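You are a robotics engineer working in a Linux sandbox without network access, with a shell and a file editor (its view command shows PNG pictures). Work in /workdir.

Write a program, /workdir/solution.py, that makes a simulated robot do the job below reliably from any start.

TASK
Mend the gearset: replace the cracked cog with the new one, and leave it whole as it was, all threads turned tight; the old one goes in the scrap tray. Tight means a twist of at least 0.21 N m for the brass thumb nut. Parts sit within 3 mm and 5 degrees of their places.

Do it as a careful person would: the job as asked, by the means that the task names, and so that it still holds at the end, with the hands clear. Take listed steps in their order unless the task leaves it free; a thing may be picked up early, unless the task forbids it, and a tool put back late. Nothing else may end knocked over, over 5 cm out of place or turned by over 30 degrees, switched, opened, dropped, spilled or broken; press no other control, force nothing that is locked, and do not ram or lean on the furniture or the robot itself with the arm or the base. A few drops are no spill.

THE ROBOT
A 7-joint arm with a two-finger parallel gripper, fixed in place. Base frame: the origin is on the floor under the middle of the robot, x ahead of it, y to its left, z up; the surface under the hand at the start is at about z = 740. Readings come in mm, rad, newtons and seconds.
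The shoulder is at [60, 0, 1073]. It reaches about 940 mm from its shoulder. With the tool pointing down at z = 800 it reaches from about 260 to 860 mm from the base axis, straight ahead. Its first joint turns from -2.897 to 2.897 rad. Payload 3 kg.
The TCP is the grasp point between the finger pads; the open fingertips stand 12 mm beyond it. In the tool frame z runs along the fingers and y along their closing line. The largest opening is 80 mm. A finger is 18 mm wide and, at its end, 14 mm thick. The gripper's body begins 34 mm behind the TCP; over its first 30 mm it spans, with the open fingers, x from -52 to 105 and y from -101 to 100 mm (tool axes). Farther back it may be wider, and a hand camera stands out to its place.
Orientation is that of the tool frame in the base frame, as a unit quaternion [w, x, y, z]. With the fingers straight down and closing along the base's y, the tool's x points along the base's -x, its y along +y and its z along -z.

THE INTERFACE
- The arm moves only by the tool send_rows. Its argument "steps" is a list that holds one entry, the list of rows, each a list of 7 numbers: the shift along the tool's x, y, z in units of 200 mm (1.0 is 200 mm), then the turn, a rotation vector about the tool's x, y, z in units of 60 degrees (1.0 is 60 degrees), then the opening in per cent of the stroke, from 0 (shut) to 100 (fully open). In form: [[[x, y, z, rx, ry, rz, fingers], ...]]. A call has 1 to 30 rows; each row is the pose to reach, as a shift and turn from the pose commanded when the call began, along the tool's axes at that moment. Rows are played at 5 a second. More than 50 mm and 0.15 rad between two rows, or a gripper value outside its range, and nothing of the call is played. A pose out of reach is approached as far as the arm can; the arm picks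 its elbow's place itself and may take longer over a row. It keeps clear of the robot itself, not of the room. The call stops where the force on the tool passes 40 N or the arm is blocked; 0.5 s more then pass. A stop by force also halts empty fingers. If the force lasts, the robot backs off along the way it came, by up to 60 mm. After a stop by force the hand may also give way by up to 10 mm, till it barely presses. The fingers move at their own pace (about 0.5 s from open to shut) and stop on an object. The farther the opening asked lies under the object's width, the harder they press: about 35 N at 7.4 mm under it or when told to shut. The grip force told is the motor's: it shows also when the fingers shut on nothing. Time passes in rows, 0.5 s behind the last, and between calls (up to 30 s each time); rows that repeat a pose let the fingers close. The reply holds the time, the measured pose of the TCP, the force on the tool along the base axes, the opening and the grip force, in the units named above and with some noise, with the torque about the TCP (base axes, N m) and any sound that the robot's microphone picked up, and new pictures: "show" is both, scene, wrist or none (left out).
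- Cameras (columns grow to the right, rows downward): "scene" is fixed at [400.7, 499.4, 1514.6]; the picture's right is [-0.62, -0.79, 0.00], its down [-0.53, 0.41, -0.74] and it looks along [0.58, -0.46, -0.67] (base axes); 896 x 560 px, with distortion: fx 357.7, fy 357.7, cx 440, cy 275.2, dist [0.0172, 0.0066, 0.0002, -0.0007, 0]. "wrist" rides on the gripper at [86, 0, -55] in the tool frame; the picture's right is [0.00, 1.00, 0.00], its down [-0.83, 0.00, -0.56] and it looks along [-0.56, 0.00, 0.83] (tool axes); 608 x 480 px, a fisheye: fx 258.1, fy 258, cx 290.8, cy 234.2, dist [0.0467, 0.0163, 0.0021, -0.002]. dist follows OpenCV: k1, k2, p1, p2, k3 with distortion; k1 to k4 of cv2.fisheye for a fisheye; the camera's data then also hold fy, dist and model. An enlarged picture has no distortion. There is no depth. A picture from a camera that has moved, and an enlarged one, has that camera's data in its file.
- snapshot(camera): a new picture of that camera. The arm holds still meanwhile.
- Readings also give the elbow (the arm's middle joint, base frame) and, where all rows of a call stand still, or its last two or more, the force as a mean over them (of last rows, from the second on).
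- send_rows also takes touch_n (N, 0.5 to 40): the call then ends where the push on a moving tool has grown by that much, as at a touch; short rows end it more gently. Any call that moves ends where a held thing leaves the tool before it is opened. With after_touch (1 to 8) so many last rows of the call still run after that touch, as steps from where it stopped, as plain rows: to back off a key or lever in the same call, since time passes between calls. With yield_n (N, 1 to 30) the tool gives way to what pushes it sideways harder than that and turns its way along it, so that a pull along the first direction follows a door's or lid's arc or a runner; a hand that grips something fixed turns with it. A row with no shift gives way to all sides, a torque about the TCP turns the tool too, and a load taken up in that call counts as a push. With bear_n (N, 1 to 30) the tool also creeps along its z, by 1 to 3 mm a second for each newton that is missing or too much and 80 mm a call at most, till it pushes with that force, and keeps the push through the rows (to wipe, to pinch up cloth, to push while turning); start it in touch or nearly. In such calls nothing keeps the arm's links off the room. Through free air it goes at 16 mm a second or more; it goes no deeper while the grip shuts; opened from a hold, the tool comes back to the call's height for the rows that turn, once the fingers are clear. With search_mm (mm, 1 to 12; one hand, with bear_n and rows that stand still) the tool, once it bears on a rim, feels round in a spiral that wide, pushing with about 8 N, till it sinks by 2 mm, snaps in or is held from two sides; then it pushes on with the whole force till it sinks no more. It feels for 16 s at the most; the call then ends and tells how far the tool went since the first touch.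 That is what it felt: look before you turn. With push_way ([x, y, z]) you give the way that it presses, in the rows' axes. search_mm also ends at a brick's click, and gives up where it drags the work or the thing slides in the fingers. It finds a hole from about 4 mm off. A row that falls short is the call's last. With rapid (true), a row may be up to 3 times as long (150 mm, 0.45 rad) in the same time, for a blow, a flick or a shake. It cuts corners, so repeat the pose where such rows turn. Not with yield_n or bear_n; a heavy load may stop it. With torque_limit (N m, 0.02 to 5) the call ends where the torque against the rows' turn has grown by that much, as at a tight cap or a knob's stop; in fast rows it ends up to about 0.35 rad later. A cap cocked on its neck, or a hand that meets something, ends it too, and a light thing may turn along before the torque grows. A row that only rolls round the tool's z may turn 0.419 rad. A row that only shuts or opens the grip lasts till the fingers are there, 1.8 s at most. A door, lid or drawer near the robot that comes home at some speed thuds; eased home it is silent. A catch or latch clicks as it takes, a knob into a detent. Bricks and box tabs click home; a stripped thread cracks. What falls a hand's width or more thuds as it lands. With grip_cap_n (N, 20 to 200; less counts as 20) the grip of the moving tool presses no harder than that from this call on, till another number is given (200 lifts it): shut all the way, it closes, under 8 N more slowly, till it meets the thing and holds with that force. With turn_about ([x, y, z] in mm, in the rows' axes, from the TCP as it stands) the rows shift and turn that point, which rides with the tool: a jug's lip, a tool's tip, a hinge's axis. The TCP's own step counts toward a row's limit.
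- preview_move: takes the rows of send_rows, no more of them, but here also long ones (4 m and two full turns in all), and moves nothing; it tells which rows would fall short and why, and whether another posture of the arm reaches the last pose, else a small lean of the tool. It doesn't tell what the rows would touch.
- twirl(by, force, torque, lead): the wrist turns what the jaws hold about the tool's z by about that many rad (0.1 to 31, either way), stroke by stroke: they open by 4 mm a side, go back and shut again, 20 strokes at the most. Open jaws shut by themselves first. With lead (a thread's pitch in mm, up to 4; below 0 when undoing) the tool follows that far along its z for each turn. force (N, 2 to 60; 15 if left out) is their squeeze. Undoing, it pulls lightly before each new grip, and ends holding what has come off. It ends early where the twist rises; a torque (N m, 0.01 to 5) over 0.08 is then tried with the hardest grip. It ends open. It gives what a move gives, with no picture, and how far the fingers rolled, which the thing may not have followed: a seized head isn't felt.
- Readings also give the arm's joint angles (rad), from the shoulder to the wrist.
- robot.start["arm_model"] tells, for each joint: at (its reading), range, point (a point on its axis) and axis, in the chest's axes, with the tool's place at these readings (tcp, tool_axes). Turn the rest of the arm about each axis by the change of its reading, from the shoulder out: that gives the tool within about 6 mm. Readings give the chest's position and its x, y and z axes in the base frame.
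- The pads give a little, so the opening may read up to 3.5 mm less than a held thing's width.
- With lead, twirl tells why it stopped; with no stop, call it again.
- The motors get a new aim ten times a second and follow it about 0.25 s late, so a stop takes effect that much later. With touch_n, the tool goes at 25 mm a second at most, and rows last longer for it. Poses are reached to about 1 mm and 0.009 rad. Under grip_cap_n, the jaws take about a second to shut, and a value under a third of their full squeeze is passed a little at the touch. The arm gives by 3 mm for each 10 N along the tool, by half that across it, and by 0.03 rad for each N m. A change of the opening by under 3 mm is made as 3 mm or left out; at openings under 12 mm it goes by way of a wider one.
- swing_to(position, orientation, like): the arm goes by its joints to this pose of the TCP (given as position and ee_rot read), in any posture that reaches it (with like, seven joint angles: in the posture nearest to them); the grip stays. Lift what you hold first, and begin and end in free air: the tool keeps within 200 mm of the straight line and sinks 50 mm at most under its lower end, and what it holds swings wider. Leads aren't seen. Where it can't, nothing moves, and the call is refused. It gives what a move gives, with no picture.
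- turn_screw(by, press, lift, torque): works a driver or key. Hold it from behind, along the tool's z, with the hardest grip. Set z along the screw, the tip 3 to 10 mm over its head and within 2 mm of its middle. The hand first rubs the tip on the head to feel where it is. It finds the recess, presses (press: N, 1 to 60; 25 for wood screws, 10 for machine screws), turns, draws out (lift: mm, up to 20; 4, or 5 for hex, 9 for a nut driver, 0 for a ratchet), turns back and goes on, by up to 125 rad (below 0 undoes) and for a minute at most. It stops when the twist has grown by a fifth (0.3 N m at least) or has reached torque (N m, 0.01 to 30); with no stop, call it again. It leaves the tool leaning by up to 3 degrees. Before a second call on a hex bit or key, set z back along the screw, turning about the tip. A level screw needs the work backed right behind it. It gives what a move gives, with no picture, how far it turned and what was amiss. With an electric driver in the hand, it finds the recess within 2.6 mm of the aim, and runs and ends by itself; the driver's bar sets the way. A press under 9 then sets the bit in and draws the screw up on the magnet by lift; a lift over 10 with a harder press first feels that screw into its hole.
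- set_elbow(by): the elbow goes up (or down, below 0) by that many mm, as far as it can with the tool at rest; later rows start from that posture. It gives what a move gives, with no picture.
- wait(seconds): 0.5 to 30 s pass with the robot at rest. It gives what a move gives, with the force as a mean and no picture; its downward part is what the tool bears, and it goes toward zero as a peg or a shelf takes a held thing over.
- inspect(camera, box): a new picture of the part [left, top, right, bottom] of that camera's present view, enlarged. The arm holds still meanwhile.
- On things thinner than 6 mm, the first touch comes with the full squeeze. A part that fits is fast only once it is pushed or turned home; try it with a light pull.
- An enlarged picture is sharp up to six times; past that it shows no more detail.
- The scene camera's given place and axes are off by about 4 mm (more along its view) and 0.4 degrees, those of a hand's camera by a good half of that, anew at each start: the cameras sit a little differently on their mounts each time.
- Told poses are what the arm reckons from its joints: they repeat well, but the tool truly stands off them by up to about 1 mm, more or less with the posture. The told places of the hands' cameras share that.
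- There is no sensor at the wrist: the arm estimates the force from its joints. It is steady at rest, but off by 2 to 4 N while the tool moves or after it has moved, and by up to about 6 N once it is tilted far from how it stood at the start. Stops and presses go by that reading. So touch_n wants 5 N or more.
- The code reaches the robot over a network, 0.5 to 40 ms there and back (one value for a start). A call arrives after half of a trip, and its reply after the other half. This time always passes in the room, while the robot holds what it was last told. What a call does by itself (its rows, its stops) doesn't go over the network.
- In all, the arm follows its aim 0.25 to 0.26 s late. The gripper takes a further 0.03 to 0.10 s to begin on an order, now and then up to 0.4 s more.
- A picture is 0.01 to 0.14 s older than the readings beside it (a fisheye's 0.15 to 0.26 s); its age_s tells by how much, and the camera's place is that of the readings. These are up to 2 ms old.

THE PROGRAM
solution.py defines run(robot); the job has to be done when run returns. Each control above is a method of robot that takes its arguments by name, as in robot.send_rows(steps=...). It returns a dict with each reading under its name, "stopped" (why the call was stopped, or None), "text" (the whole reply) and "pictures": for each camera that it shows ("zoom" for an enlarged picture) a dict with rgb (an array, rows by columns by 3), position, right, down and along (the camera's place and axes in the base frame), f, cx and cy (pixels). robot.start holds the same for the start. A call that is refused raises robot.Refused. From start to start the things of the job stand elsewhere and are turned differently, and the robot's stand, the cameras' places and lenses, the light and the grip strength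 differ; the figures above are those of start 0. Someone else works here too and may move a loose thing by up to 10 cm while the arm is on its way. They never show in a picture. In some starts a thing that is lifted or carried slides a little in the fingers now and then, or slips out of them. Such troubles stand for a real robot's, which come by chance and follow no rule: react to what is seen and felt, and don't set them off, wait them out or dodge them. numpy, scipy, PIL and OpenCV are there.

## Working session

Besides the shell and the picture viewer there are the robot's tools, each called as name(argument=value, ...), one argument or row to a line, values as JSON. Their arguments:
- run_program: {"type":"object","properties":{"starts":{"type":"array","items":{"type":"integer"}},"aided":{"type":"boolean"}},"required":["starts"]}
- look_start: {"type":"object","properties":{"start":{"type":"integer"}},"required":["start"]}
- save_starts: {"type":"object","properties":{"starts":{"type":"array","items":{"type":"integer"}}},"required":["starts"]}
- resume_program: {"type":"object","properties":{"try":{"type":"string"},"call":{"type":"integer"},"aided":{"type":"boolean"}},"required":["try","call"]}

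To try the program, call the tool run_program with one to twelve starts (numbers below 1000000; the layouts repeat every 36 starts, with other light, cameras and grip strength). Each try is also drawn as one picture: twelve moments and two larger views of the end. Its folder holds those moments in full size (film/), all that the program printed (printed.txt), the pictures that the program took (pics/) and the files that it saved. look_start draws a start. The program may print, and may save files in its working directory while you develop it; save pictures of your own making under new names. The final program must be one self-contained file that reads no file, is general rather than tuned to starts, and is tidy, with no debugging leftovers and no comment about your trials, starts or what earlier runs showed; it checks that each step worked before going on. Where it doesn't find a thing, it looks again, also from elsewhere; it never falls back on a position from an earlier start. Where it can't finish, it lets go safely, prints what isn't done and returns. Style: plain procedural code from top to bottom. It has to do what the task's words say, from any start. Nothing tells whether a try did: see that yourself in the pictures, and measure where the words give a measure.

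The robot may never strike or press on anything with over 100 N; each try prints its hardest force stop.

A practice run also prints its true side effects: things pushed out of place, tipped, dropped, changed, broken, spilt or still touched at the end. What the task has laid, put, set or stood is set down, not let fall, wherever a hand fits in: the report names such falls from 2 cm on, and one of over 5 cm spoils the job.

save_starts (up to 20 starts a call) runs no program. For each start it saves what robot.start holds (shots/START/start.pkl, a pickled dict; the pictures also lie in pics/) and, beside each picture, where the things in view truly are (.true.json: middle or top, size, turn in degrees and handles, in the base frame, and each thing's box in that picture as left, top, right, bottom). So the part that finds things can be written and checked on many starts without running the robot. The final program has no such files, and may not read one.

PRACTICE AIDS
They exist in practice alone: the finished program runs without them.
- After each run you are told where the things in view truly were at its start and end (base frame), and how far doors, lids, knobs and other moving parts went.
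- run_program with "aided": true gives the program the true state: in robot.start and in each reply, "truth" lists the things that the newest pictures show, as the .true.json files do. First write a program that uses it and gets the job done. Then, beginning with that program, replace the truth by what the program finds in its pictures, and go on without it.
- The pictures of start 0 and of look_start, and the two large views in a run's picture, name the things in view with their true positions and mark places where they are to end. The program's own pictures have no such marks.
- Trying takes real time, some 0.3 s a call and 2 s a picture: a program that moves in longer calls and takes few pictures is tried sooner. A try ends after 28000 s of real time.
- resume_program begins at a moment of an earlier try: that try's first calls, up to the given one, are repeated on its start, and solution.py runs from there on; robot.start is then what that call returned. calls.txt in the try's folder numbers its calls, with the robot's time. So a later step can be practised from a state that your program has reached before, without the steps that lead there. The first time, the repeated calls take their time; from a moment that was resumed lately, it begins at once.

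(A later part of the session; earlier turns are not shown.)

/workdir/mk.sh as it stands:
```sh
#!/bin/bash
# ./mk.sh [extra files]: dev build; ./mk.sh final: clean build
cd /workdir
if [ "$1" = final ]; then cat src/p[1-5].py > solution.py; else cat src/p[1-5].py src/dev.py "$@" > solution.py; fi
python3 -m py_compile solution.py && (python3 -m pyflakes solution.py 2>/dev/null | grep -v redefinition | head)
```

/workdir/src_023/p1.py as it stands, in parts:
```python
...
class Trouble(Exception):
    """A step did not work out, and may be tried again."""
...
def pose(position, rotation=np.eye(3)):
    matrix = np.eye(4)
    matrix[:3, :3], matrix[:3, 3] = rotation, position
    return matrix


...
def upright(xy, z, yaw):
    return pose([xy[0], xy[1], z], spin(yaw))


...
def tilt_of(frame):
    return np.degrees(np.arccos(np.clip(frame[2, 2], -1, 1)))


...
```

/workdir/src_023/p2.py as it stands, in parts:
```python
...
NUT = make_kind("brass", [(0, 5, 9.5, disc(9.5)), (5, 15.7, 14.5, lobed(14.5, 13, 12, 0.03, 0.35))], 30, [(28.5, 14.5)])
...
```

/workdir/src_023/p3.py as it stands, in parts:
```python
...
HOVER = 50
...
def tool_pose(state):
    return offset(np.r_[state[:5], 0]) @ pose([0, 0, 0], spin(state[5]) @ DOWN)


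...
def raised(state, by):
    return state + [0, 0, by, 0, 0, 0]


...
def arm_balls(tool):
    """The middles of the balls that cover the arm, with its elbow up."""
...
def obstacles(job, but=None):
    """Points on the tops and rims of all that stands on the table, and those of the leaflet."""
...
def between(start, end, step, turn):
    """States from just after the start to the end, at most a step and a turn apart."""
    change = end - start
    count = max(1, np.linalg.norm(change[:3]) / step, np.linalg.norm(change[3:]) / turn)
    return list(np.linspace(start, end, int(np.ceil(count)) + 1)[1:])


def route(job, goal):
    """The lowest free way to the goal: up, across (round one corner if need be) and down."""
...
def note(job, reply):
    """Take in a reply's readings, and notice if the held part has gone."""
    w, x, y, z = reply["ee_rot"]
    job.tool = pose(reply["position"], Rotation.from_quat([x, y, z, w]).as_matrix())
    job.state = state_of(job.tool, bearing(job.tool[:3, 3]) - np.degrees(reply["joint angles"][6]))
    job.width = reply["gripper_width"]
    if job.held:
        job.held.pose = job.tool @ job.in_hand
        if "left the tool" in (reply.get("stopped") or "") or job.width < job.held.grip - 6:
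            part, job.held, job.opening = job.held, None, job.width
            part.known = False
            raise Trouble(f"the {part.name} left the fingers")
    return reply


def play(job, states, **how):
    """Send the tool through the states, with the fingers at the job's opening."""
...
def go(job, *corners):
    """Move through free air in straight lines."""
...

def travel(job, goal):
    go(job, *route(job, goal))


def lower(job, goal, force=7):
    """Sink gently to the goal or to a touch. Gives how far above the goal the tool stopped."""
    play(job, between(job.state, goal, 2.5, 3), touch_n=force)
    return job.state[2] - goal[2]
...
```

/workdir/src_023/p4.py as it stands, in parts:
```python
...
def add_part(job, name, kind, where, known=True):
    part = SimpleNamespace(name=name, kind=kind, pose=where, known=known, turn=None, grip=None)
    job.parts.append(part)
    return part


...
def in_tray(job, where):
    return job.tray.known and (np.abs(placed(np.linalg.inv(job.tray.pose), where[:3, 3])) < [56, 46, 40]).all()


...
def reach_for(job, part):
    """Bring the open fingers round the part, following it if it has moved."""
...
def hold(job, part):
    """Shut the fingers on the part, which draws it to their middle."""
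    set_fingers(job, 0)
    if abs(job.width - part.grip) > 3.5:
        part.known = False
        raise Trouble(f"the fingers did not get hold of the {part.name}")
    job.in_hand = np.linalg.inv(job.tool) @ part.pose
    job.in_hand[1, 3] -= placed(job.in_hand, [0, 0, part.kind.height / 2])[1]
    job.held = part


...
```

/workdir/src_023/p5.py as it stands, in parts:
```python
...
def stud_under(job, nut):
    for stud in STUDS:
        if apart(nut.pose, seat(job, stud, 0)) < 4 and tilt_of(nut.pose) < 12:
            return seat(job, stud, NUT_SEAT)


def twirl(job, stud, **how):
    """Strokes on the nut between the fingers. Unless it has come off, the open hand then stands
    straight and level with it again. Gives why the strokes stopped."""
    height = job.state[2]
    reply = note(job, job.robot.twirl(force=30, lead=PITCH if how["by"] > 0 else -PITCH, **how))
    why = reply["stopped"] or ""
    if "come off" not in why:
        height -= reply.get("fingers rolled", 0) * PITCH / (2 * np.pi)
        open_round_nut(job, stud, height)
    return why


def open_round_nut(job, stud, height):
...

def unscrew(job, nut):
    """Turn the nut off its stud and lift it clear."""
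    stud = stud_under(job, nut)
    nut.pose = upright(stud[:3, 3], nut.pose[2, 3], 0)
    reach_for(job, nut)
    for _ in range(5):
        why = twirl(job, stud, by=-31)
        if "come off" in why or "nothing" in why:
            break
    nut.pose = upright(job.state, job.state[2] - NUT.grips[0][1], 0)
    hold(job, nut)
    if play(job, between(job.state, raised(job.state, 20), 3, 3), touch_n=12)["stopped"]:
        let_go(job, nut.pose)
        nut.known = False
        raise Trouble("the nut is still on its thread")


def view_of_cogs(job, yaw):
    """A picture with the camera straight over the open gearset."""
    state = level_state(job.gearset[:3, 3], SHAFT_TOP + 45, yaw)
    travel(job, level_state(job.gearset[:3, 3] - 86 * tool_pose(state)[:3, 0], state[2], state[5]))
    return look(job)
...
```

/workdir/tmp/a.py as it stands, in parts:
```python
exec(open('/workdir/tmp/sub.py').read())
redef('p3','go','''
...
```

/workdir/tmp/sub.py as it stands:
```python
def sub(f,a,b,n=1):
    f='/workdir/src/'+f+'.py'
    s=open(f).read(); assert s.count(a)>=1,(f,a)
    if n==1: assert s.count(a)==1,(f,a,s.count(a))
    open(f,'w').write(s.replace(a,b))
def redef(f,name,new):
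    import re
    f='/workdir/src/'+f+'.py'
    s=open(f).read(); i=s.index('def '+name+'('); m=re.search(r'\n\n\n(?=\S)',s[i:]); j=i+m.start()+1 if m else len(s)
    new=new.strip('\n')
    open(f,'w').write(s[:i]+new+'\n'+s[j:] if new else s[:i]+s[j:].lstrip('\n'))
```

```bash
cd /workdir; sed -n '56,150p' runs/023_start16/log.txt | grep -v "snapshot$" | sed 's/dev\[[^]]*\]//; s/arm[0-9]*\/[0-9]*//; s/  */ /g' | awk '/^ fit/{b[n++]=$0;next}{for(i=(n>2?n-2:0);i<n;i++)print b[i];n=0;print}' | cut -c1-210
```

```text
#60 t284 let_go>set_fingers 1 [ 86.1 778.8 754.2 0. -0.1 222.9] F [ 0.6 -1.6 -1.3] Mz0.03 w42.0 
#61 t286 set_down>let_go 3 [ 85.9 778. 804.9 0.1 -0.2 222.9] F [ 0. 0.3 -1.8] Mz0.21 w42.0 
 fit NUT x1 [ 85.9 779.2 740. ] tilt0/0 yaw-62.3 a=0.95 0.8s err[-0.1 1.2 0. ] dyaw-0.3 tilt0
#64 t290 reach_for>travel 8 [190.8 665.8 859.2 -0.2 0.2 220.2] F [ 0.4 -0.6 -1.5] Mz0.11 w45.2 
#65 t291 unscrew>reach_for 2 [190.3 666.8 839.4 -0. 0.1 219.7] F [-0.9 -0.3 -1.8] Mz0.34 w45.2 
#66 t294 reach_for>lower 12 {'touch_n': 7} [190.7 665.7 809.2 0.2 -0.3 220.2] F [ 0. -0.5 -1.3] Mz0.18 w45.2 
#67 t366 unscrew>twirl twirl {'force': 30, 'lead': -1.25, 'by': -31} [190.8 665.4 812.6 -0. 0.7 300. ] F [ 1.3 0.6 -1.1] Mz0.06 w44.1 fingers rolled: -17.104
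#68 t371 twirl>open_round_nut 20 [190.4 665.9 812.5 0. 0.2 169. ] F [ 1.3 1.6 -1.6] Mz0.04 w44.1 
#69 t434 unscrew>twirl twirl {'force': 30, 'lead': -1.25, 'by': -31} [190.2 666. 815.5 -0.1 -0.8 298.9] F [ 0.5 1.1 -1.1] Mz0.17 w44.7 fingers rolled: -14.835
#70 t438 twirl>open_round_nut 20 [190.4 666.3 815.6 0.1 0.1 168.6] F [-1.4 -0.3 -1.8] Mz0.25 w44.7 
#71 t521 unscrew>twirl twirl {'force': 30, 'lead': -1.25, 'by': -31} [190.2 665. 819.8 -0.1 0.1 54.8] F [ 0.3 -1.5 -3.2] Mz0.01 w44.4 fingers rolled: -13.771
#72 t525 twirl>open_round_nut 18 [190.5 665.6 817. -0.3 0. 169.3] F [ 1.9 -1.4 -0.3] Mz0.10 w44.4 
#73 t595 unscrew>twirl twirl {'force': 30, 'lead': -1.25, 'by': -31} [191.1 664.7 824.6 0.2 0.1 297.1] F [ 0.7 -2.3 -1. ] Mz0.00 w43.5 fingers rolled: -14.853
#74 t599 twirl>open_round_nut 20 [190. 666.3 817.1 0.4 0.1 169.1] F [ 0.2 -0.6 0.2] Mz0.37 w43.5 
#75 t669 unscrew>twirl twirl {'force': 30, 'lead': -1.25, 'by': -31} [190.9 664.4 827.8 0.7 0.4 296.2] F [-1.5 1.1 -1.9] Mz0.11 w43.8 fingers rolled: -14.853
#76 t674 twirl>open_round_nut 20 [190.8 666.7 818.1 0. -0. 169.1] F [-0.2 0.9 -2. ] Mz0.01 w43.8 
#77 t674 hold>set_fingers 1 [190.3 665.4 817.7 -0.2 0. 169.1] F [ 0. -1.5 -0.4] Mz0.04 w28.1 g35 
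#78 t676 stand_on_table>unscrew 7 {'touch_n': 12} [190.3 665.4 817.6 -0.2 0. 169.1] F [-0.1 1.2 -0.7] Mz0.27 w28.1 g35 stopped in row 3: the force on the tool changed by as much as was asked; the commanded pos
#79 t677 let_go>set_fingers 1 [190.3 665.4 817.6 -0.2 0. 169.1] F [ 0.2 1.2 -0.7] Mz0.28 w42.0 
#80 t678 unscrew>let_go 3 [190.6 665.8 868.1 -0.2 0. 169.1] F [-0.6 0.3 -2.6] Mz0.06 w42.0 
PRINT Again: the nut is still on its thread.
#81 t679 back_off>set_fingers 1 [190.5 665.8 868.1 -0.2 0. 169.1] F [-0.5 0.4 -2.5] Mz0.06 w54.2 
#82 t680 back_off 2 [190.4 665.8 875.8 -0.2 0. 169.1] F [ 1.5 0.3 -2.3] Mz0.10 w54.2 
#83 t682 views_round>travel 8 [190.6 665.7 910.6 0.1 0.1 138.8] F [ 0.3 1.2 -1.2] Mz0.15 w80.0 
#86 t688 views_round>travel 21 [190.5 665.5 910.2 0. -0.1 18.8] F [ 0.1 1.8 -1.7] Mz0.12 w80.0 
 fit NUT x2 [173.1 678.5 763.7] tilt0/0 yaw0.0 a=0.60 0.7s err[-17.9 13.5 -38.3] dyaw-5.0 tilt0
 fit NUT x2 [217.9 674.1 752.4] tilt0/0 yaw0.0 a=0.61 0.5s err[ 26.9 9.1 -49.6] dyaw-5.0 tilt0
#89 t692 views_round>travel 4 [161.7 655.6 882.3 0.2 -0.2 18.8] F [ 0. 0.3 -1.5] Mz0.23 w80.0 
#92 t698 views_round>travel 21 [213.1 647.3 882.6 0.2 0.2 139.1] F [-0.9 0.6 -1.6] Mz0.27 w80.0 
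#95 t704 views_round>travel 21 [195.6 694.3 882.6 -0.2 0.3 258.9] F [ 1.7 -1.8 -1.6] Mz0.27 w80.0 
 fit NUT x3 [189.9 666.1 802.4] tilt1/-36 yaw5.7 a=0.97 1.9s err[-1.1 1. 0.4] dyaw0.7 tilt0
 fit NUT x3 [189.9 666.1 802.4] tilt1/-36 yaw5.7 a=0.97 1.9s err[-1.1 1. 0.4] dyaw0.7 tilt0
#98 t738 reach_for>travel 9 [190.2 666. 867. 0. -0.1 220.1] F [ 0.9 0.7 -2. ] Mz0.26 w44.1 
#99 t739 unscrew>reach_for 2 [190.1 666.3 846.8 0. -0.1 220.1] F [ 0. 1.2 -3.4] Mz0.25 w44.1 
#100 t742 reach_for>lower 12 {'touch_n': 7} [190.7 666.1 816.7 0. -0.1 220.1] F [ 0.9 1.1 -1.2] Mz0.29 w44.1 
#101 t809 unscrew>twirl twirl {'force': 30, 'lead': -1.25, 'by': -31} [190.9 664.8 825.9 0.6 -0.1 298.5] F [-0.5 1.3 -0.9] Mz0.18 w44.1 fingers rolled: -13.98
#102 t814 twirl>open_round_nut 20 [190.4 665.9 817.8 0.3 -0.1 169. ] F [-0.4 0.5 -1.8] Mz0.03 w44.1 
#103 t883 unscrew>twirl twirl {'force': 30, 'lead': -1.25, 'by': -31} [190.9 664.8 826.9 0.4 0.3 296. ] F [-2.2 0.1 -0.8] Mz0.09 w44.1 fingers rolled: -14.853
#104 t888 twirl>open_round_nut 20 [190.6 666.5 817.3 0. -0. 169.1] F [-1.3 -0.2 -2.4] Mz0.15 w44.1 
#105 t957 unscrew>twirl twirl {'force': 30, 'lead': -1.25, 'by': -31} [191.9 663.4 825.2 0.4 0. 303.2] F [ 0.2 0.1 -0.4] Mz0.02 w43.5 fingers rolled: -14.853
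#106 t962 twirl>open_round_nut 21 [190.3 666.1 817.4 -0.2 0. 168.9] F [-1.2 0.8 -1.9] Mz0.19 w43.5 
#107 t1031 unscrew>twirl twirl {'force': 30, 'lead': -1.25, 'by': -31} [190.6 665.1 826. 0.5 0.1 297.1] F [-1. -1.2 -2.6] Mz0.16 w44.1 fingers rolled: -14.853
#108 t1036 twirl>open_round_nut 20 [190.6 666.4 817.4 0.3 0.2 169.1] F [-0.7 0.4 -1.8] Mz0.15 w44.1 
#109 t1105 unscrew>twirl twirl {'force': 30, 'lead': -1.25, 'by': -31} [191. 665. 825.8 0.1 -0.2 302.8] F [ 0.1 0.4 -3.6] Mz0.06 w43.5 fingers rolled: -14.853
#110 t1110 twirl>open_round_nut 21 [189.8 666.1 817.5 0. 0.2 169. ] F [ 0.2 0.8 -0.9] Mz0.09 w43.5 
#111 t1111 hold>set_fingers 1 [189.9 665.9 817.5 -0.1 0.2 169.1] F [-2. -2. -0.2] Mz0.05 w28.1 g35 
#112 t1113 stand_on_table>unscrew 7 {'touch_n': 12} [189.8 666.1 837.1 0. 0.2 169. ] F [ 0.5 0.1 -3.2] Mz-0.02 w28.1 g34 
#113 t1116 hover_over>travel 14 [-41.9 745.2 788.7 -0. -0.2 172.5] F [-0.2 -1. -1.7] Mz0.21 w28.1 g35 
 fit NUT/held x1 [-0.1 -0. 15.6] tilt180/148 yaw-10.9 a=0.93 0.4s err[-1.8 0.3 -0.7] dyaw-5.5 tilt0 TRUE[1.7 0.1 6.9]
#116 t1119 park>set_down 2 [-41.5 745.5 777.9 -0. -0.2 173.1] F [-1.3 0.1 -3.6] Mz0.05 w28.1 g35 
#117 t1122 set_down>lower 13 {'touch_n': 6} [-41.7 745.9 755. -0.2 0.2 172.5] F [-0.4 -0.2 -1.8] Mz0.03 w28.1 g35 stopped in row 12: the force on the tool changed by as much as was asked; the commanded po
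#118 t1122 let_go>set_fingers 1 [-41.7 745.8 755. -0.2 0.2 172.5] F [-0.4 -0.6 -2.2] Mz0.01 w42.0 
#119 t1124 set_down>let_go 3 [-40.9 746. 804.7 -0.1 0.2 172.5] F [ 0.9 -0.1 -2.8] Mz0.00 w42.0 
 fit NUT x1 [-40.9 746.3 740. ] tilt0/0 yaw8.8 a=0.99 0.9s err[-0.9 0.3 0. ] dyaw-0.2 tilt0
#122 t1129 reach_for>travel 16 [294.1 666.6 860.3 0.1 0.1 90.2] F [ 1.3 -0.6 -0.8] Mz0.18 w54.2 
#123 t1130 take>reach_for 2 [294.2 666.1 839.3 -0. 0.2 90.2] F [ 0.7 0.1 -0.6] Mz0.17 w54.2 
#124 t1133 reach_for>lower 12 {'touch_n': 7} [294.7 666.3 810.3 0.1 0.1 90.2] F [-0.8 -0.1 -0.3] Mz0.41 w54.2 
#125 t1135 hold>set_fingers 1 [294.5 666.1 810. 0.3 -0.2 90.3] F [-0.5 0.6 2. ] Mz0.26 w37.7 g35 
#126 t1136 take>lift 9 [294.1 666.2 837.4 0.4 -0.2 90.3] F [-0.1 -0.1 -2. ] Mz0.06 w11.6 g35 stopped in row 6: the held thing left the tool; the commanded pose is now the measured one
```

```bash
cd /workdir; for d in runs/02[13]_* runs/015_* runs/014_*; do echo -n "$d: "; grep "'by': -31" $d/log.txt | sed -E 's/.*\[ *[-0-9.]+ +[-0-9.]+ +([0-9.]+) .*\] F.*(come off|w4[0-9]).*rolled: (-[0-9]+).*/\1\/\3\2/; s/w4[0-9]//; s/come off/* |/' | tr '\n' ' '; echo; done 2>/dev/null | cut -c1-250
```

```text
runs/021_start10: 812.7/-16 815.3/-15 821.1/-6* | 811.7/-13 815.1/-15 823.7/-12* | 
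runs/021_start16: 812.4/-16 815.8/-15 821.3/-6* | 812.4/-14 816.4/-15 822.1/-9* | 
runs/021_start17: 813.5/-17 815.2/-15 822.4/-6* | 815.3/-16 818.7/-15 821.8/-11 826.6/-16 824.7/-12 
runs/021_start18: 813.9/-17 817.8/-15 821.9/-6* | 812.7/-17 815.6/-15 818.8/-6 824.7/-15 823./-12 
runs/021_start26: 814.3/-17 818.2/-15 824.5/-10* | 815.3/-16 818.2/-15 823.6/-9* | 
runs/021_start3: 812.8/-17 815.6/-15 821.6/-6* | 812.1/-13 815./-15 820.9/-9* | 
runs/023_start10: 812.3/-16 815.4/-14 822.7/-8* | 812.3/-16 814.4/-14 821.3/-8* | 
runs/023_start16: 813.4/-16 816.6/-14 822.4/-11* | 812.6/-17 815.5/-14 819.8/-13 824.6/-14 827.8/-14 825.9/-13 826.9/-14 825.2/-14 826./-14 825.8/-14 
runs/023_start17: 813.8/-17 817./-14 822.1/-8* | 814.5/-16 818.6/-14 821.4/-14 819.4/-3 823.8/-8* | 
runs/023_start28: 814./-17 816.7/-14 821.2/-8* | 812.5/-16 816.5/-14 822.5/-8* | 
runs/023_start3: 813./-17 815.9/-14 823./-8* | 811.4/-14 814.6/-14 821.9/-11* | 
runs/023_start8: 812.8/-15 816.6/-14 822.8/-8* | 813.8/-17 817./-14 822.9/-5* | 
runs/015_start1: 813.5/-17 817.1/-15 823.9/-6* | 812.4/-16 815.7/-15 822.6/-9* | 
runs/015_start17: 814.8/-17 819./-15 828./-12* | 815.1/-16 820.9/-15 827.8/-6* | 
runs/015_start27: 812.9/-16 816.6/-15 822.9/-6* | 813./-16 816.6/-15 823.6/-9* | 
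runs/015_start3: 812.5/-17 815.2/-15 820.8/-6* | 
runs/015_start8: 813.3/-15 816.7/-15 823./-9* | 814.7/-17 817.7/-15 824.2/-6* | 
runs/015_start9: 813.9/-16 816.7/-15 822.9/-9* | 812.3/-16 815.4/-15 821.1/-6* | 
runs/014_start0: 813.1/-17 816.7/-15 823.9/-9* | 813.7/-16 816.5/-15 822.1/-6* | 
```

```bash
cd /workdir; for s in 3 17; do grep -n "by': 31\|tighten\|open_round" runs/023_start$s/log.txt | sed 's/F \[[^]]*\]//; s/dev\[[^]]*\]//; s/arm[0-9]*\/[0-9]*//; s/  */ /g' | tail -38 | cut -c1-190 | head -19; echo; done
```

```text
45:#49 t150 twirl>open_round_nut 20 [685.7 247.2 813.8 -0. -0.3 111.6] Mz-0.13 w44.9 
47:#51 t220 twirl>open_round_nut 20 [686.2 247.1 816.8 0.1 -0.1 111.8] Mz-0.17 w44.2 
64:#68 t346 twirl>open_round_nut 20 [685.2 39.5 812.9 -0.2 -0.2 93.4] Mz0.00 w44.1 
66:#70 t416 twirl>open_round_nut 20 [685.8 39.5 815.9 -0. 0.2 93.6] Mz0.11 w44.1 
184:#183 t712 <genexpr>>twirl twirl {'force': 30, 'lead': 1.25, 'by': 31, 'torque': 0.2} [ 685.5 248.6 814.9 0.7 -0.1 -100.9] Mz-0.12 w44.1 fingers rolled: 19.897
185:#184 t717 twirl>open_round_nut 22 [686.1 248.1 813.6 -0.1 -0. 50.1] Mz0.07 w44.1 
186:#185 t719 twirl>open_round_nut 10 [685.5 247.3 812.6 0.2 -0.1 111.3] Mz0.05 w44.1 
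187:#186 t790 <genexpr>>twirl twirl {'force': 30, 'lead': 1.25, 'by': 31, 'torque': 0.2} [685.3 248. 810.4 0.4 -1. 27. ] Mz-0.02 w44.2 the twist at the wrist rose to the torque asked for fin
188:#187 t794 twirl>open_round_nut 14 [685.8 247.7 809.3 -0.1 -0.2 111.8] Mz-0.03 w44.2 
189:#188 t794 tighten>set_fingers 1 [685.5 247.7 809.3 -0.2 -0. 111.9] Mz0.00 w28.2 g45 
190:#189 t795 <genexpr>>tighten 21 {'torque_limit': 0.33} [685.4 247.7 809.4 -0.2 -0. 109. ] Mz0.11 w28.1 g45 stopped in row 3: the torque grew by the amount asked; the commanded pose is now
191:#190 t796 open_round_nut>set_fingers 1 [685.5 247.7 809.3 -0.2 -0. 109. ] Mz0.10 w43.1 
192:#191 t797 tighten>open_round_nut 2 [685.4 247.7 809.3 -0.2 -0. 111.5] Mz0.06 w43.1 
193:#192 t798 tighten>set_fingers 1 [685.5 247.7 809.3 -0.2 -0. 111.5] Mz0.02 w28.0 g45 
194:#193 t799 <genexpr>>tighten 21 {'torque_limit': 0.33} [685.4 247.7 809.3 -0.2 -0. 110.4] Mz-0.16 w28.0 g45 stopped in row 2: the torque grew by the amount asked; the commanded pose is no
195:#194 t800 open_round_nut>set_fingers 1 [685.4 247.8 809.2 -0.3 0. 110.5] Mz-0.04 w44.0 
196:#195 t801 tighten>open_round_nut 2 [685.4 247.8 809.2 -0.3 0. 111.5] Mz-0.04 w44.0 
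197:#196 t802 tighten>set_fingers 1 [685.3 248. 809.4 0.2 0.1 111.5] Mz-0.12 w28.0 g45 
198:#197 t802 <genexpr>>tighten 21 {'torque_limit': 0.33} [685.5 246.7 809.1 0.2 0. 109.8] Mz-0.13 w28.0 g45 stopped in row 2: the torque grew by the amount asked; the commanded pose is now 

66:#70 t421 twirl>open_round_nut 19 [454.6 583.6 815.8 0.1 -0.1 145.8] Mz0.06 w44.6 
68:#72 t510 twirl>open_round_nut 22 [454.2 583.6 818.1 -0.1 -0.1 139.4] Mz0.09 w44.6 
69:#73 t511 twirl>open_round_nut 2 [454.7 583.2 816.7 -0. 0.3 145.7] Mz0.09 w44.6 
71:#75 t559 twirl>open_round_nut 9 [454.9 583.6 817.1 -0.2 0.1 145.8] Mz0.03 w44.6 
185:#185 t842 <genexpr>>twirl twirl {'force': 30, 'lead': 1.25, 'by': 31, 'torque': 0.2} [307.8 730.9 812.6 -0.5 -0.3 -35.6] Mz0.12 w44.0 fingers rolled: 19.548
186:#186 t847 twirl>open_round_nut 22 [307.9 730.4 813.3 -0.2 -0. 113.7] Mz0.05 w44.0 
187:#187 t849 twirl>open_round_nut 8 [307.2 730.1 813.1 0.1 -0.2 161.1] Mz0.11 w44.0 
188:#188 t920 <genexpr>>twirl twirl {'force': 30, 'lead': 1.25, 'by': 31, 'torque': 0.2} [308.3 731.4 809.7 0. -0.9 48.9] Mz0.07 w45.0 the twist at the wrist rose to the torque asked for fin
189:#189 t924 twirl>open_round_nut 18 [307.2 729.9 809.7 0.2 -0.2 161.4] Mz0.07 w45.0 
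190:#190 t925 tighten>set_fingers 1 [307.3 731. 809.8 0.3 -0.2 161.4] Mz0.09 w28.2 g44 
191:#191 t926 <genexpr>>tighten 21 {'torque_limit': 0.33} [307.1 731.3 809.9 -0. -0.1 152.3] Mz0.23 w28.2 g44 stopped in row 4: the torque grew by the amount asked; the commanded pose is now
192:#192 t927 open_round_nut>set_fingers 1 [307.1 731.3 809.8 -0. -0.1 152.3] Mz0.18 w43.1 
193:#193 t928 tighten>open_round_nut 3 [307.2 730.1 810.4 0.1 -0.1 161.1] Mz0.08 w43.1 
194:#194 t929 tighten>set_fingers 1 [307.5 731.1 810.4 0.2 -0. 161. ] Mz-0.02 w28.2 g43 
195:#195 t930 <genexpr>>tighten 21 {'torque_limit': 0.33} [306.5 731.5 810.2 0.2 -0. 156.8] Mz-0.15 w27.9 g44 stopped in row 3: the torque grew by the amount asked; the commanded pose is now
196:#196 t931 open_round_nut>set_fingers 1 [306.5 731.4 810.2 0.2 0.1 157.3] Mz0.15 w44.0 
197:#197 t932 tighten>open_round_nut 2 [307.7 730.2 810.1 0.2 -0. 161.5] Mz0.08 w44.0 
198:#198 t933 tighten>set_fingers 1 [307.7 730.9 810.5 0.1 -0.2 161. ] Mz0.11 w27.9 g44 
199:#199 t934 <genexpr>>tighten 21 {'torque_limit': 0.33} [307.2 731.3 810.2 0.1 -0.1 155.4] Mz-0.29 w27.9 g44 stopped in row 3: the torque grew by the amount asked; the commanded pose is no
```

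```bash
cd /workdir; for d in runs/02[0-3]_* runs/015_* runs/01[6-9]_*; do echo -n "$(basename $d):"; grep "hold>set_fingers" $d/log.txt | grep -o " g[0-9]*" | sort | uniq -c | sort -rn | head -1 | awk '{printf "%s  ",$2}'; done; echo; for s in 16 8 3 10 17 28; do echo -n "$s: "; grep "torque_limit" runs/023_start$s/log.txt | sed -E 's/.*(Mz[-0-9.]*).* (g[0-9]+).*(row [0-9]+).*/\3/' | tr '\n' ','; echo; done; for s in 16 8 3 28; do echo == $s; grep -n -B1 "PRINT Again" runs/023_start$s/log.txt | cut -c1-170 | grep -v "^--"; done
```

```text
020_start0:g35  020_start13:g40  020_start21:g41  020_start5:g45  021_start10:g42  021_start16:g35  021_start17:g44  021_start18:g39  021_start26:g40  021_start3:g44  022_start10:022_start8:023_start10:g42  023_start16:g35  023_start17:g44  023_start28:g45  023_start3:g45  023_start8:g45  015_start1:015_start17:015_start27:015_start3:015_start8:015_start9:016_start0:017_start1:018_start1:g41  018_start8:g45  019_start0:g35  019_start8:g45  
16: row 3,row 4,row 3,row 3,row 2,row 2,
8: row 2,row 3,row 2,row 2,row 3,row 2,
3: row 3,row 2,row 2,row 6,row 6,row 6,
10: row 3,row 3,row 3,row 5,row 2,row 5,
17: row 4,row 3,row 3,row 5,row 6,row 2,
28: row 3,row 3,row 4,row 2,row 4,row 7,
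== 16
76-#80 t678 unscrew>let_go 3  [190.6 665.8 868.1  -0.2   0.  169.1] F [-0.6  0.3 -2.6] Mz0.06 w42.0 dev[27.0, 74.0] arm122/140 
77:PRINT Again: the nut is still on its thread.
150-#126 t1136 take>lift 9  [294.1 666.2 837.4   0.4  -0.2  90.3] F [-0.1 -0.1 -2. ] Mz0.06 w11.6 g35 dev[15.0, 39.0] arm105/116 stopped in row 6: the held thing left the
151:PRINT Again: the guard left the fingers.
== 8
73-#75 t457 hover_over>travel 19  [397.7 497.7 843.   -0.1  -0.1 248.4] F [-0.2  0.  -0.2] Mz-0.03 w0.0 g35 dev[46.0, 120.0] arm115/145 stopped in row 9: the held thing l
74:PRINT Again: the nut left the fingers.
119-#117 t539 take>lift 9  [640.7 362.8 818.1   0.3   0.   75. ] F [0.2 0.6 0.4] Mz0.04 w0.0 g34 dev[22.0, 60.0] arm132/147 stopped in row 7: the held thing left the tool
120:PRINT Again: the cracked cog left the fingers.
195-#190 t667 take>lift 4  [767.6  27.2 774.9   0.2  -0.  156.1] F [ 2.3 -0.2 -0.1] Mz0.14 w0.0 g34 dev[32.0, 87.0] arm20/42 stopped in row 4: the held thing left the too
196:PRINT Again: the nut left the fingers.
== 3
103-#104 t519 take>lift 9  [641.6 144.2 834.2   0.2   0.1 170.2] F [ 0.8 -0.6 -1.1] Mz-0.02 w0.0 g35 dev[34.0, 84.0] arm297/315 stopped in row 9: the held thing left the 
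104:PRINT Again: the cracked cog left the fingers.
== 28
172-#171 t615 hover_over>travel 13  [206.8 710.  836.    0.    0.4 207.5] F [ 1.5 -0.1  0.8] Mz-0.05 w0.0 g34 dev[29.0, 84.0] arm321/342 stopped in row 6: the held thing 
173:PRINT Again: the nut left the fingers.
```

```bash
cd /workdir; cat > tmp/e.py <<'EOF'
exec(open('/workdir/tmp/sub.py').read())
redef('p3','travel','''
def travel(job, goal):
    """Go to the goal by a free way. Where the arm then lies over the leaflet, hold the elbow up."""
    go(job, *route(job, goal))
    if cdist(arm_balls(tool_pose(raised(goal, -HOVER))), obstacles(job)[1]).min(initial=1e3) < 130:
        note(job, job.robot.set_elbow(by=200))
''')
redef('p5','unscrew','''
def unscrew(job, nut):
    """Turn the nut off its stud and lift it clear."""
    stud = stud_under(job, nut)
    nut.pose = upright(stud[:3, 3], nut.pose[2, 3], 0)
    reach_for(job, nut)
    nut.known = False
    for minute in range(6):
        free = "come off" in twirl(job, stud, by=-31)
        if not free and minute < 2:
            continue
        nut.pose = upright(job.state, job.state[2] - NUT.grips[0][1], 0)
        hold(job, nut)
        if not free:
            play(job, between(job.state, job.state + [0, 0, 1.5, 0, 0, 90], 1, 8))
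        if not play(job, between(job.state, raised(job.state, 20), 3, 3), touch_n=12)["stopped"]:
            return
        job.held = None
        open_round_nut(job, stud, job.state[2])
    raise Trouble("the nut is still on its thread")
''')
sub('p4','''    job.held = part
''','''    job.held, part.known = part, True
''')
EOF
python3 tmp/e.py; grep -n "fell\|in_tray" src/p*.py
```

```text
src/p3.py:209:        raise Trouble(f"the arm fell short of its aim ({stopped or 'out of reach'})")
src/p4.py:101:def in_tray(job, where):
src/p4.py:107:    levels = [TABLE + 4] if kind is not TRAY and in_tray(job, where) else [TABLE]
src/p5.py:179:    if in_tray(job, cog.pose):
src/p5.py:196:            if cog.known and in_tray(job, cog.pose):
```

```bash
cd /workdir; cat > tmp/e.py <<'EOF'
exec(open('/workdir/tmp/sub.py').read())
sub('p4','known=known, turn=None, grip=None)','known=known, fell=False, turn=None, grip=None)')
sub('p4','job.held, part.known = part, True','job.held, part.known, part.fell = part, True, False')
sub('p3','            part.known = False\n','            part.known, part.fell = False, True\n')
sub('p5','''    if in_tray(job, cog.pose):
        return
''','''    if in_tray(job, cog.pose) and not (cog.fell and tilt_of(cog.pose) < 10):
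        return
''')
EOF
python3 tmp/e.py; ./mk.sh
```

```text
(no output)
```

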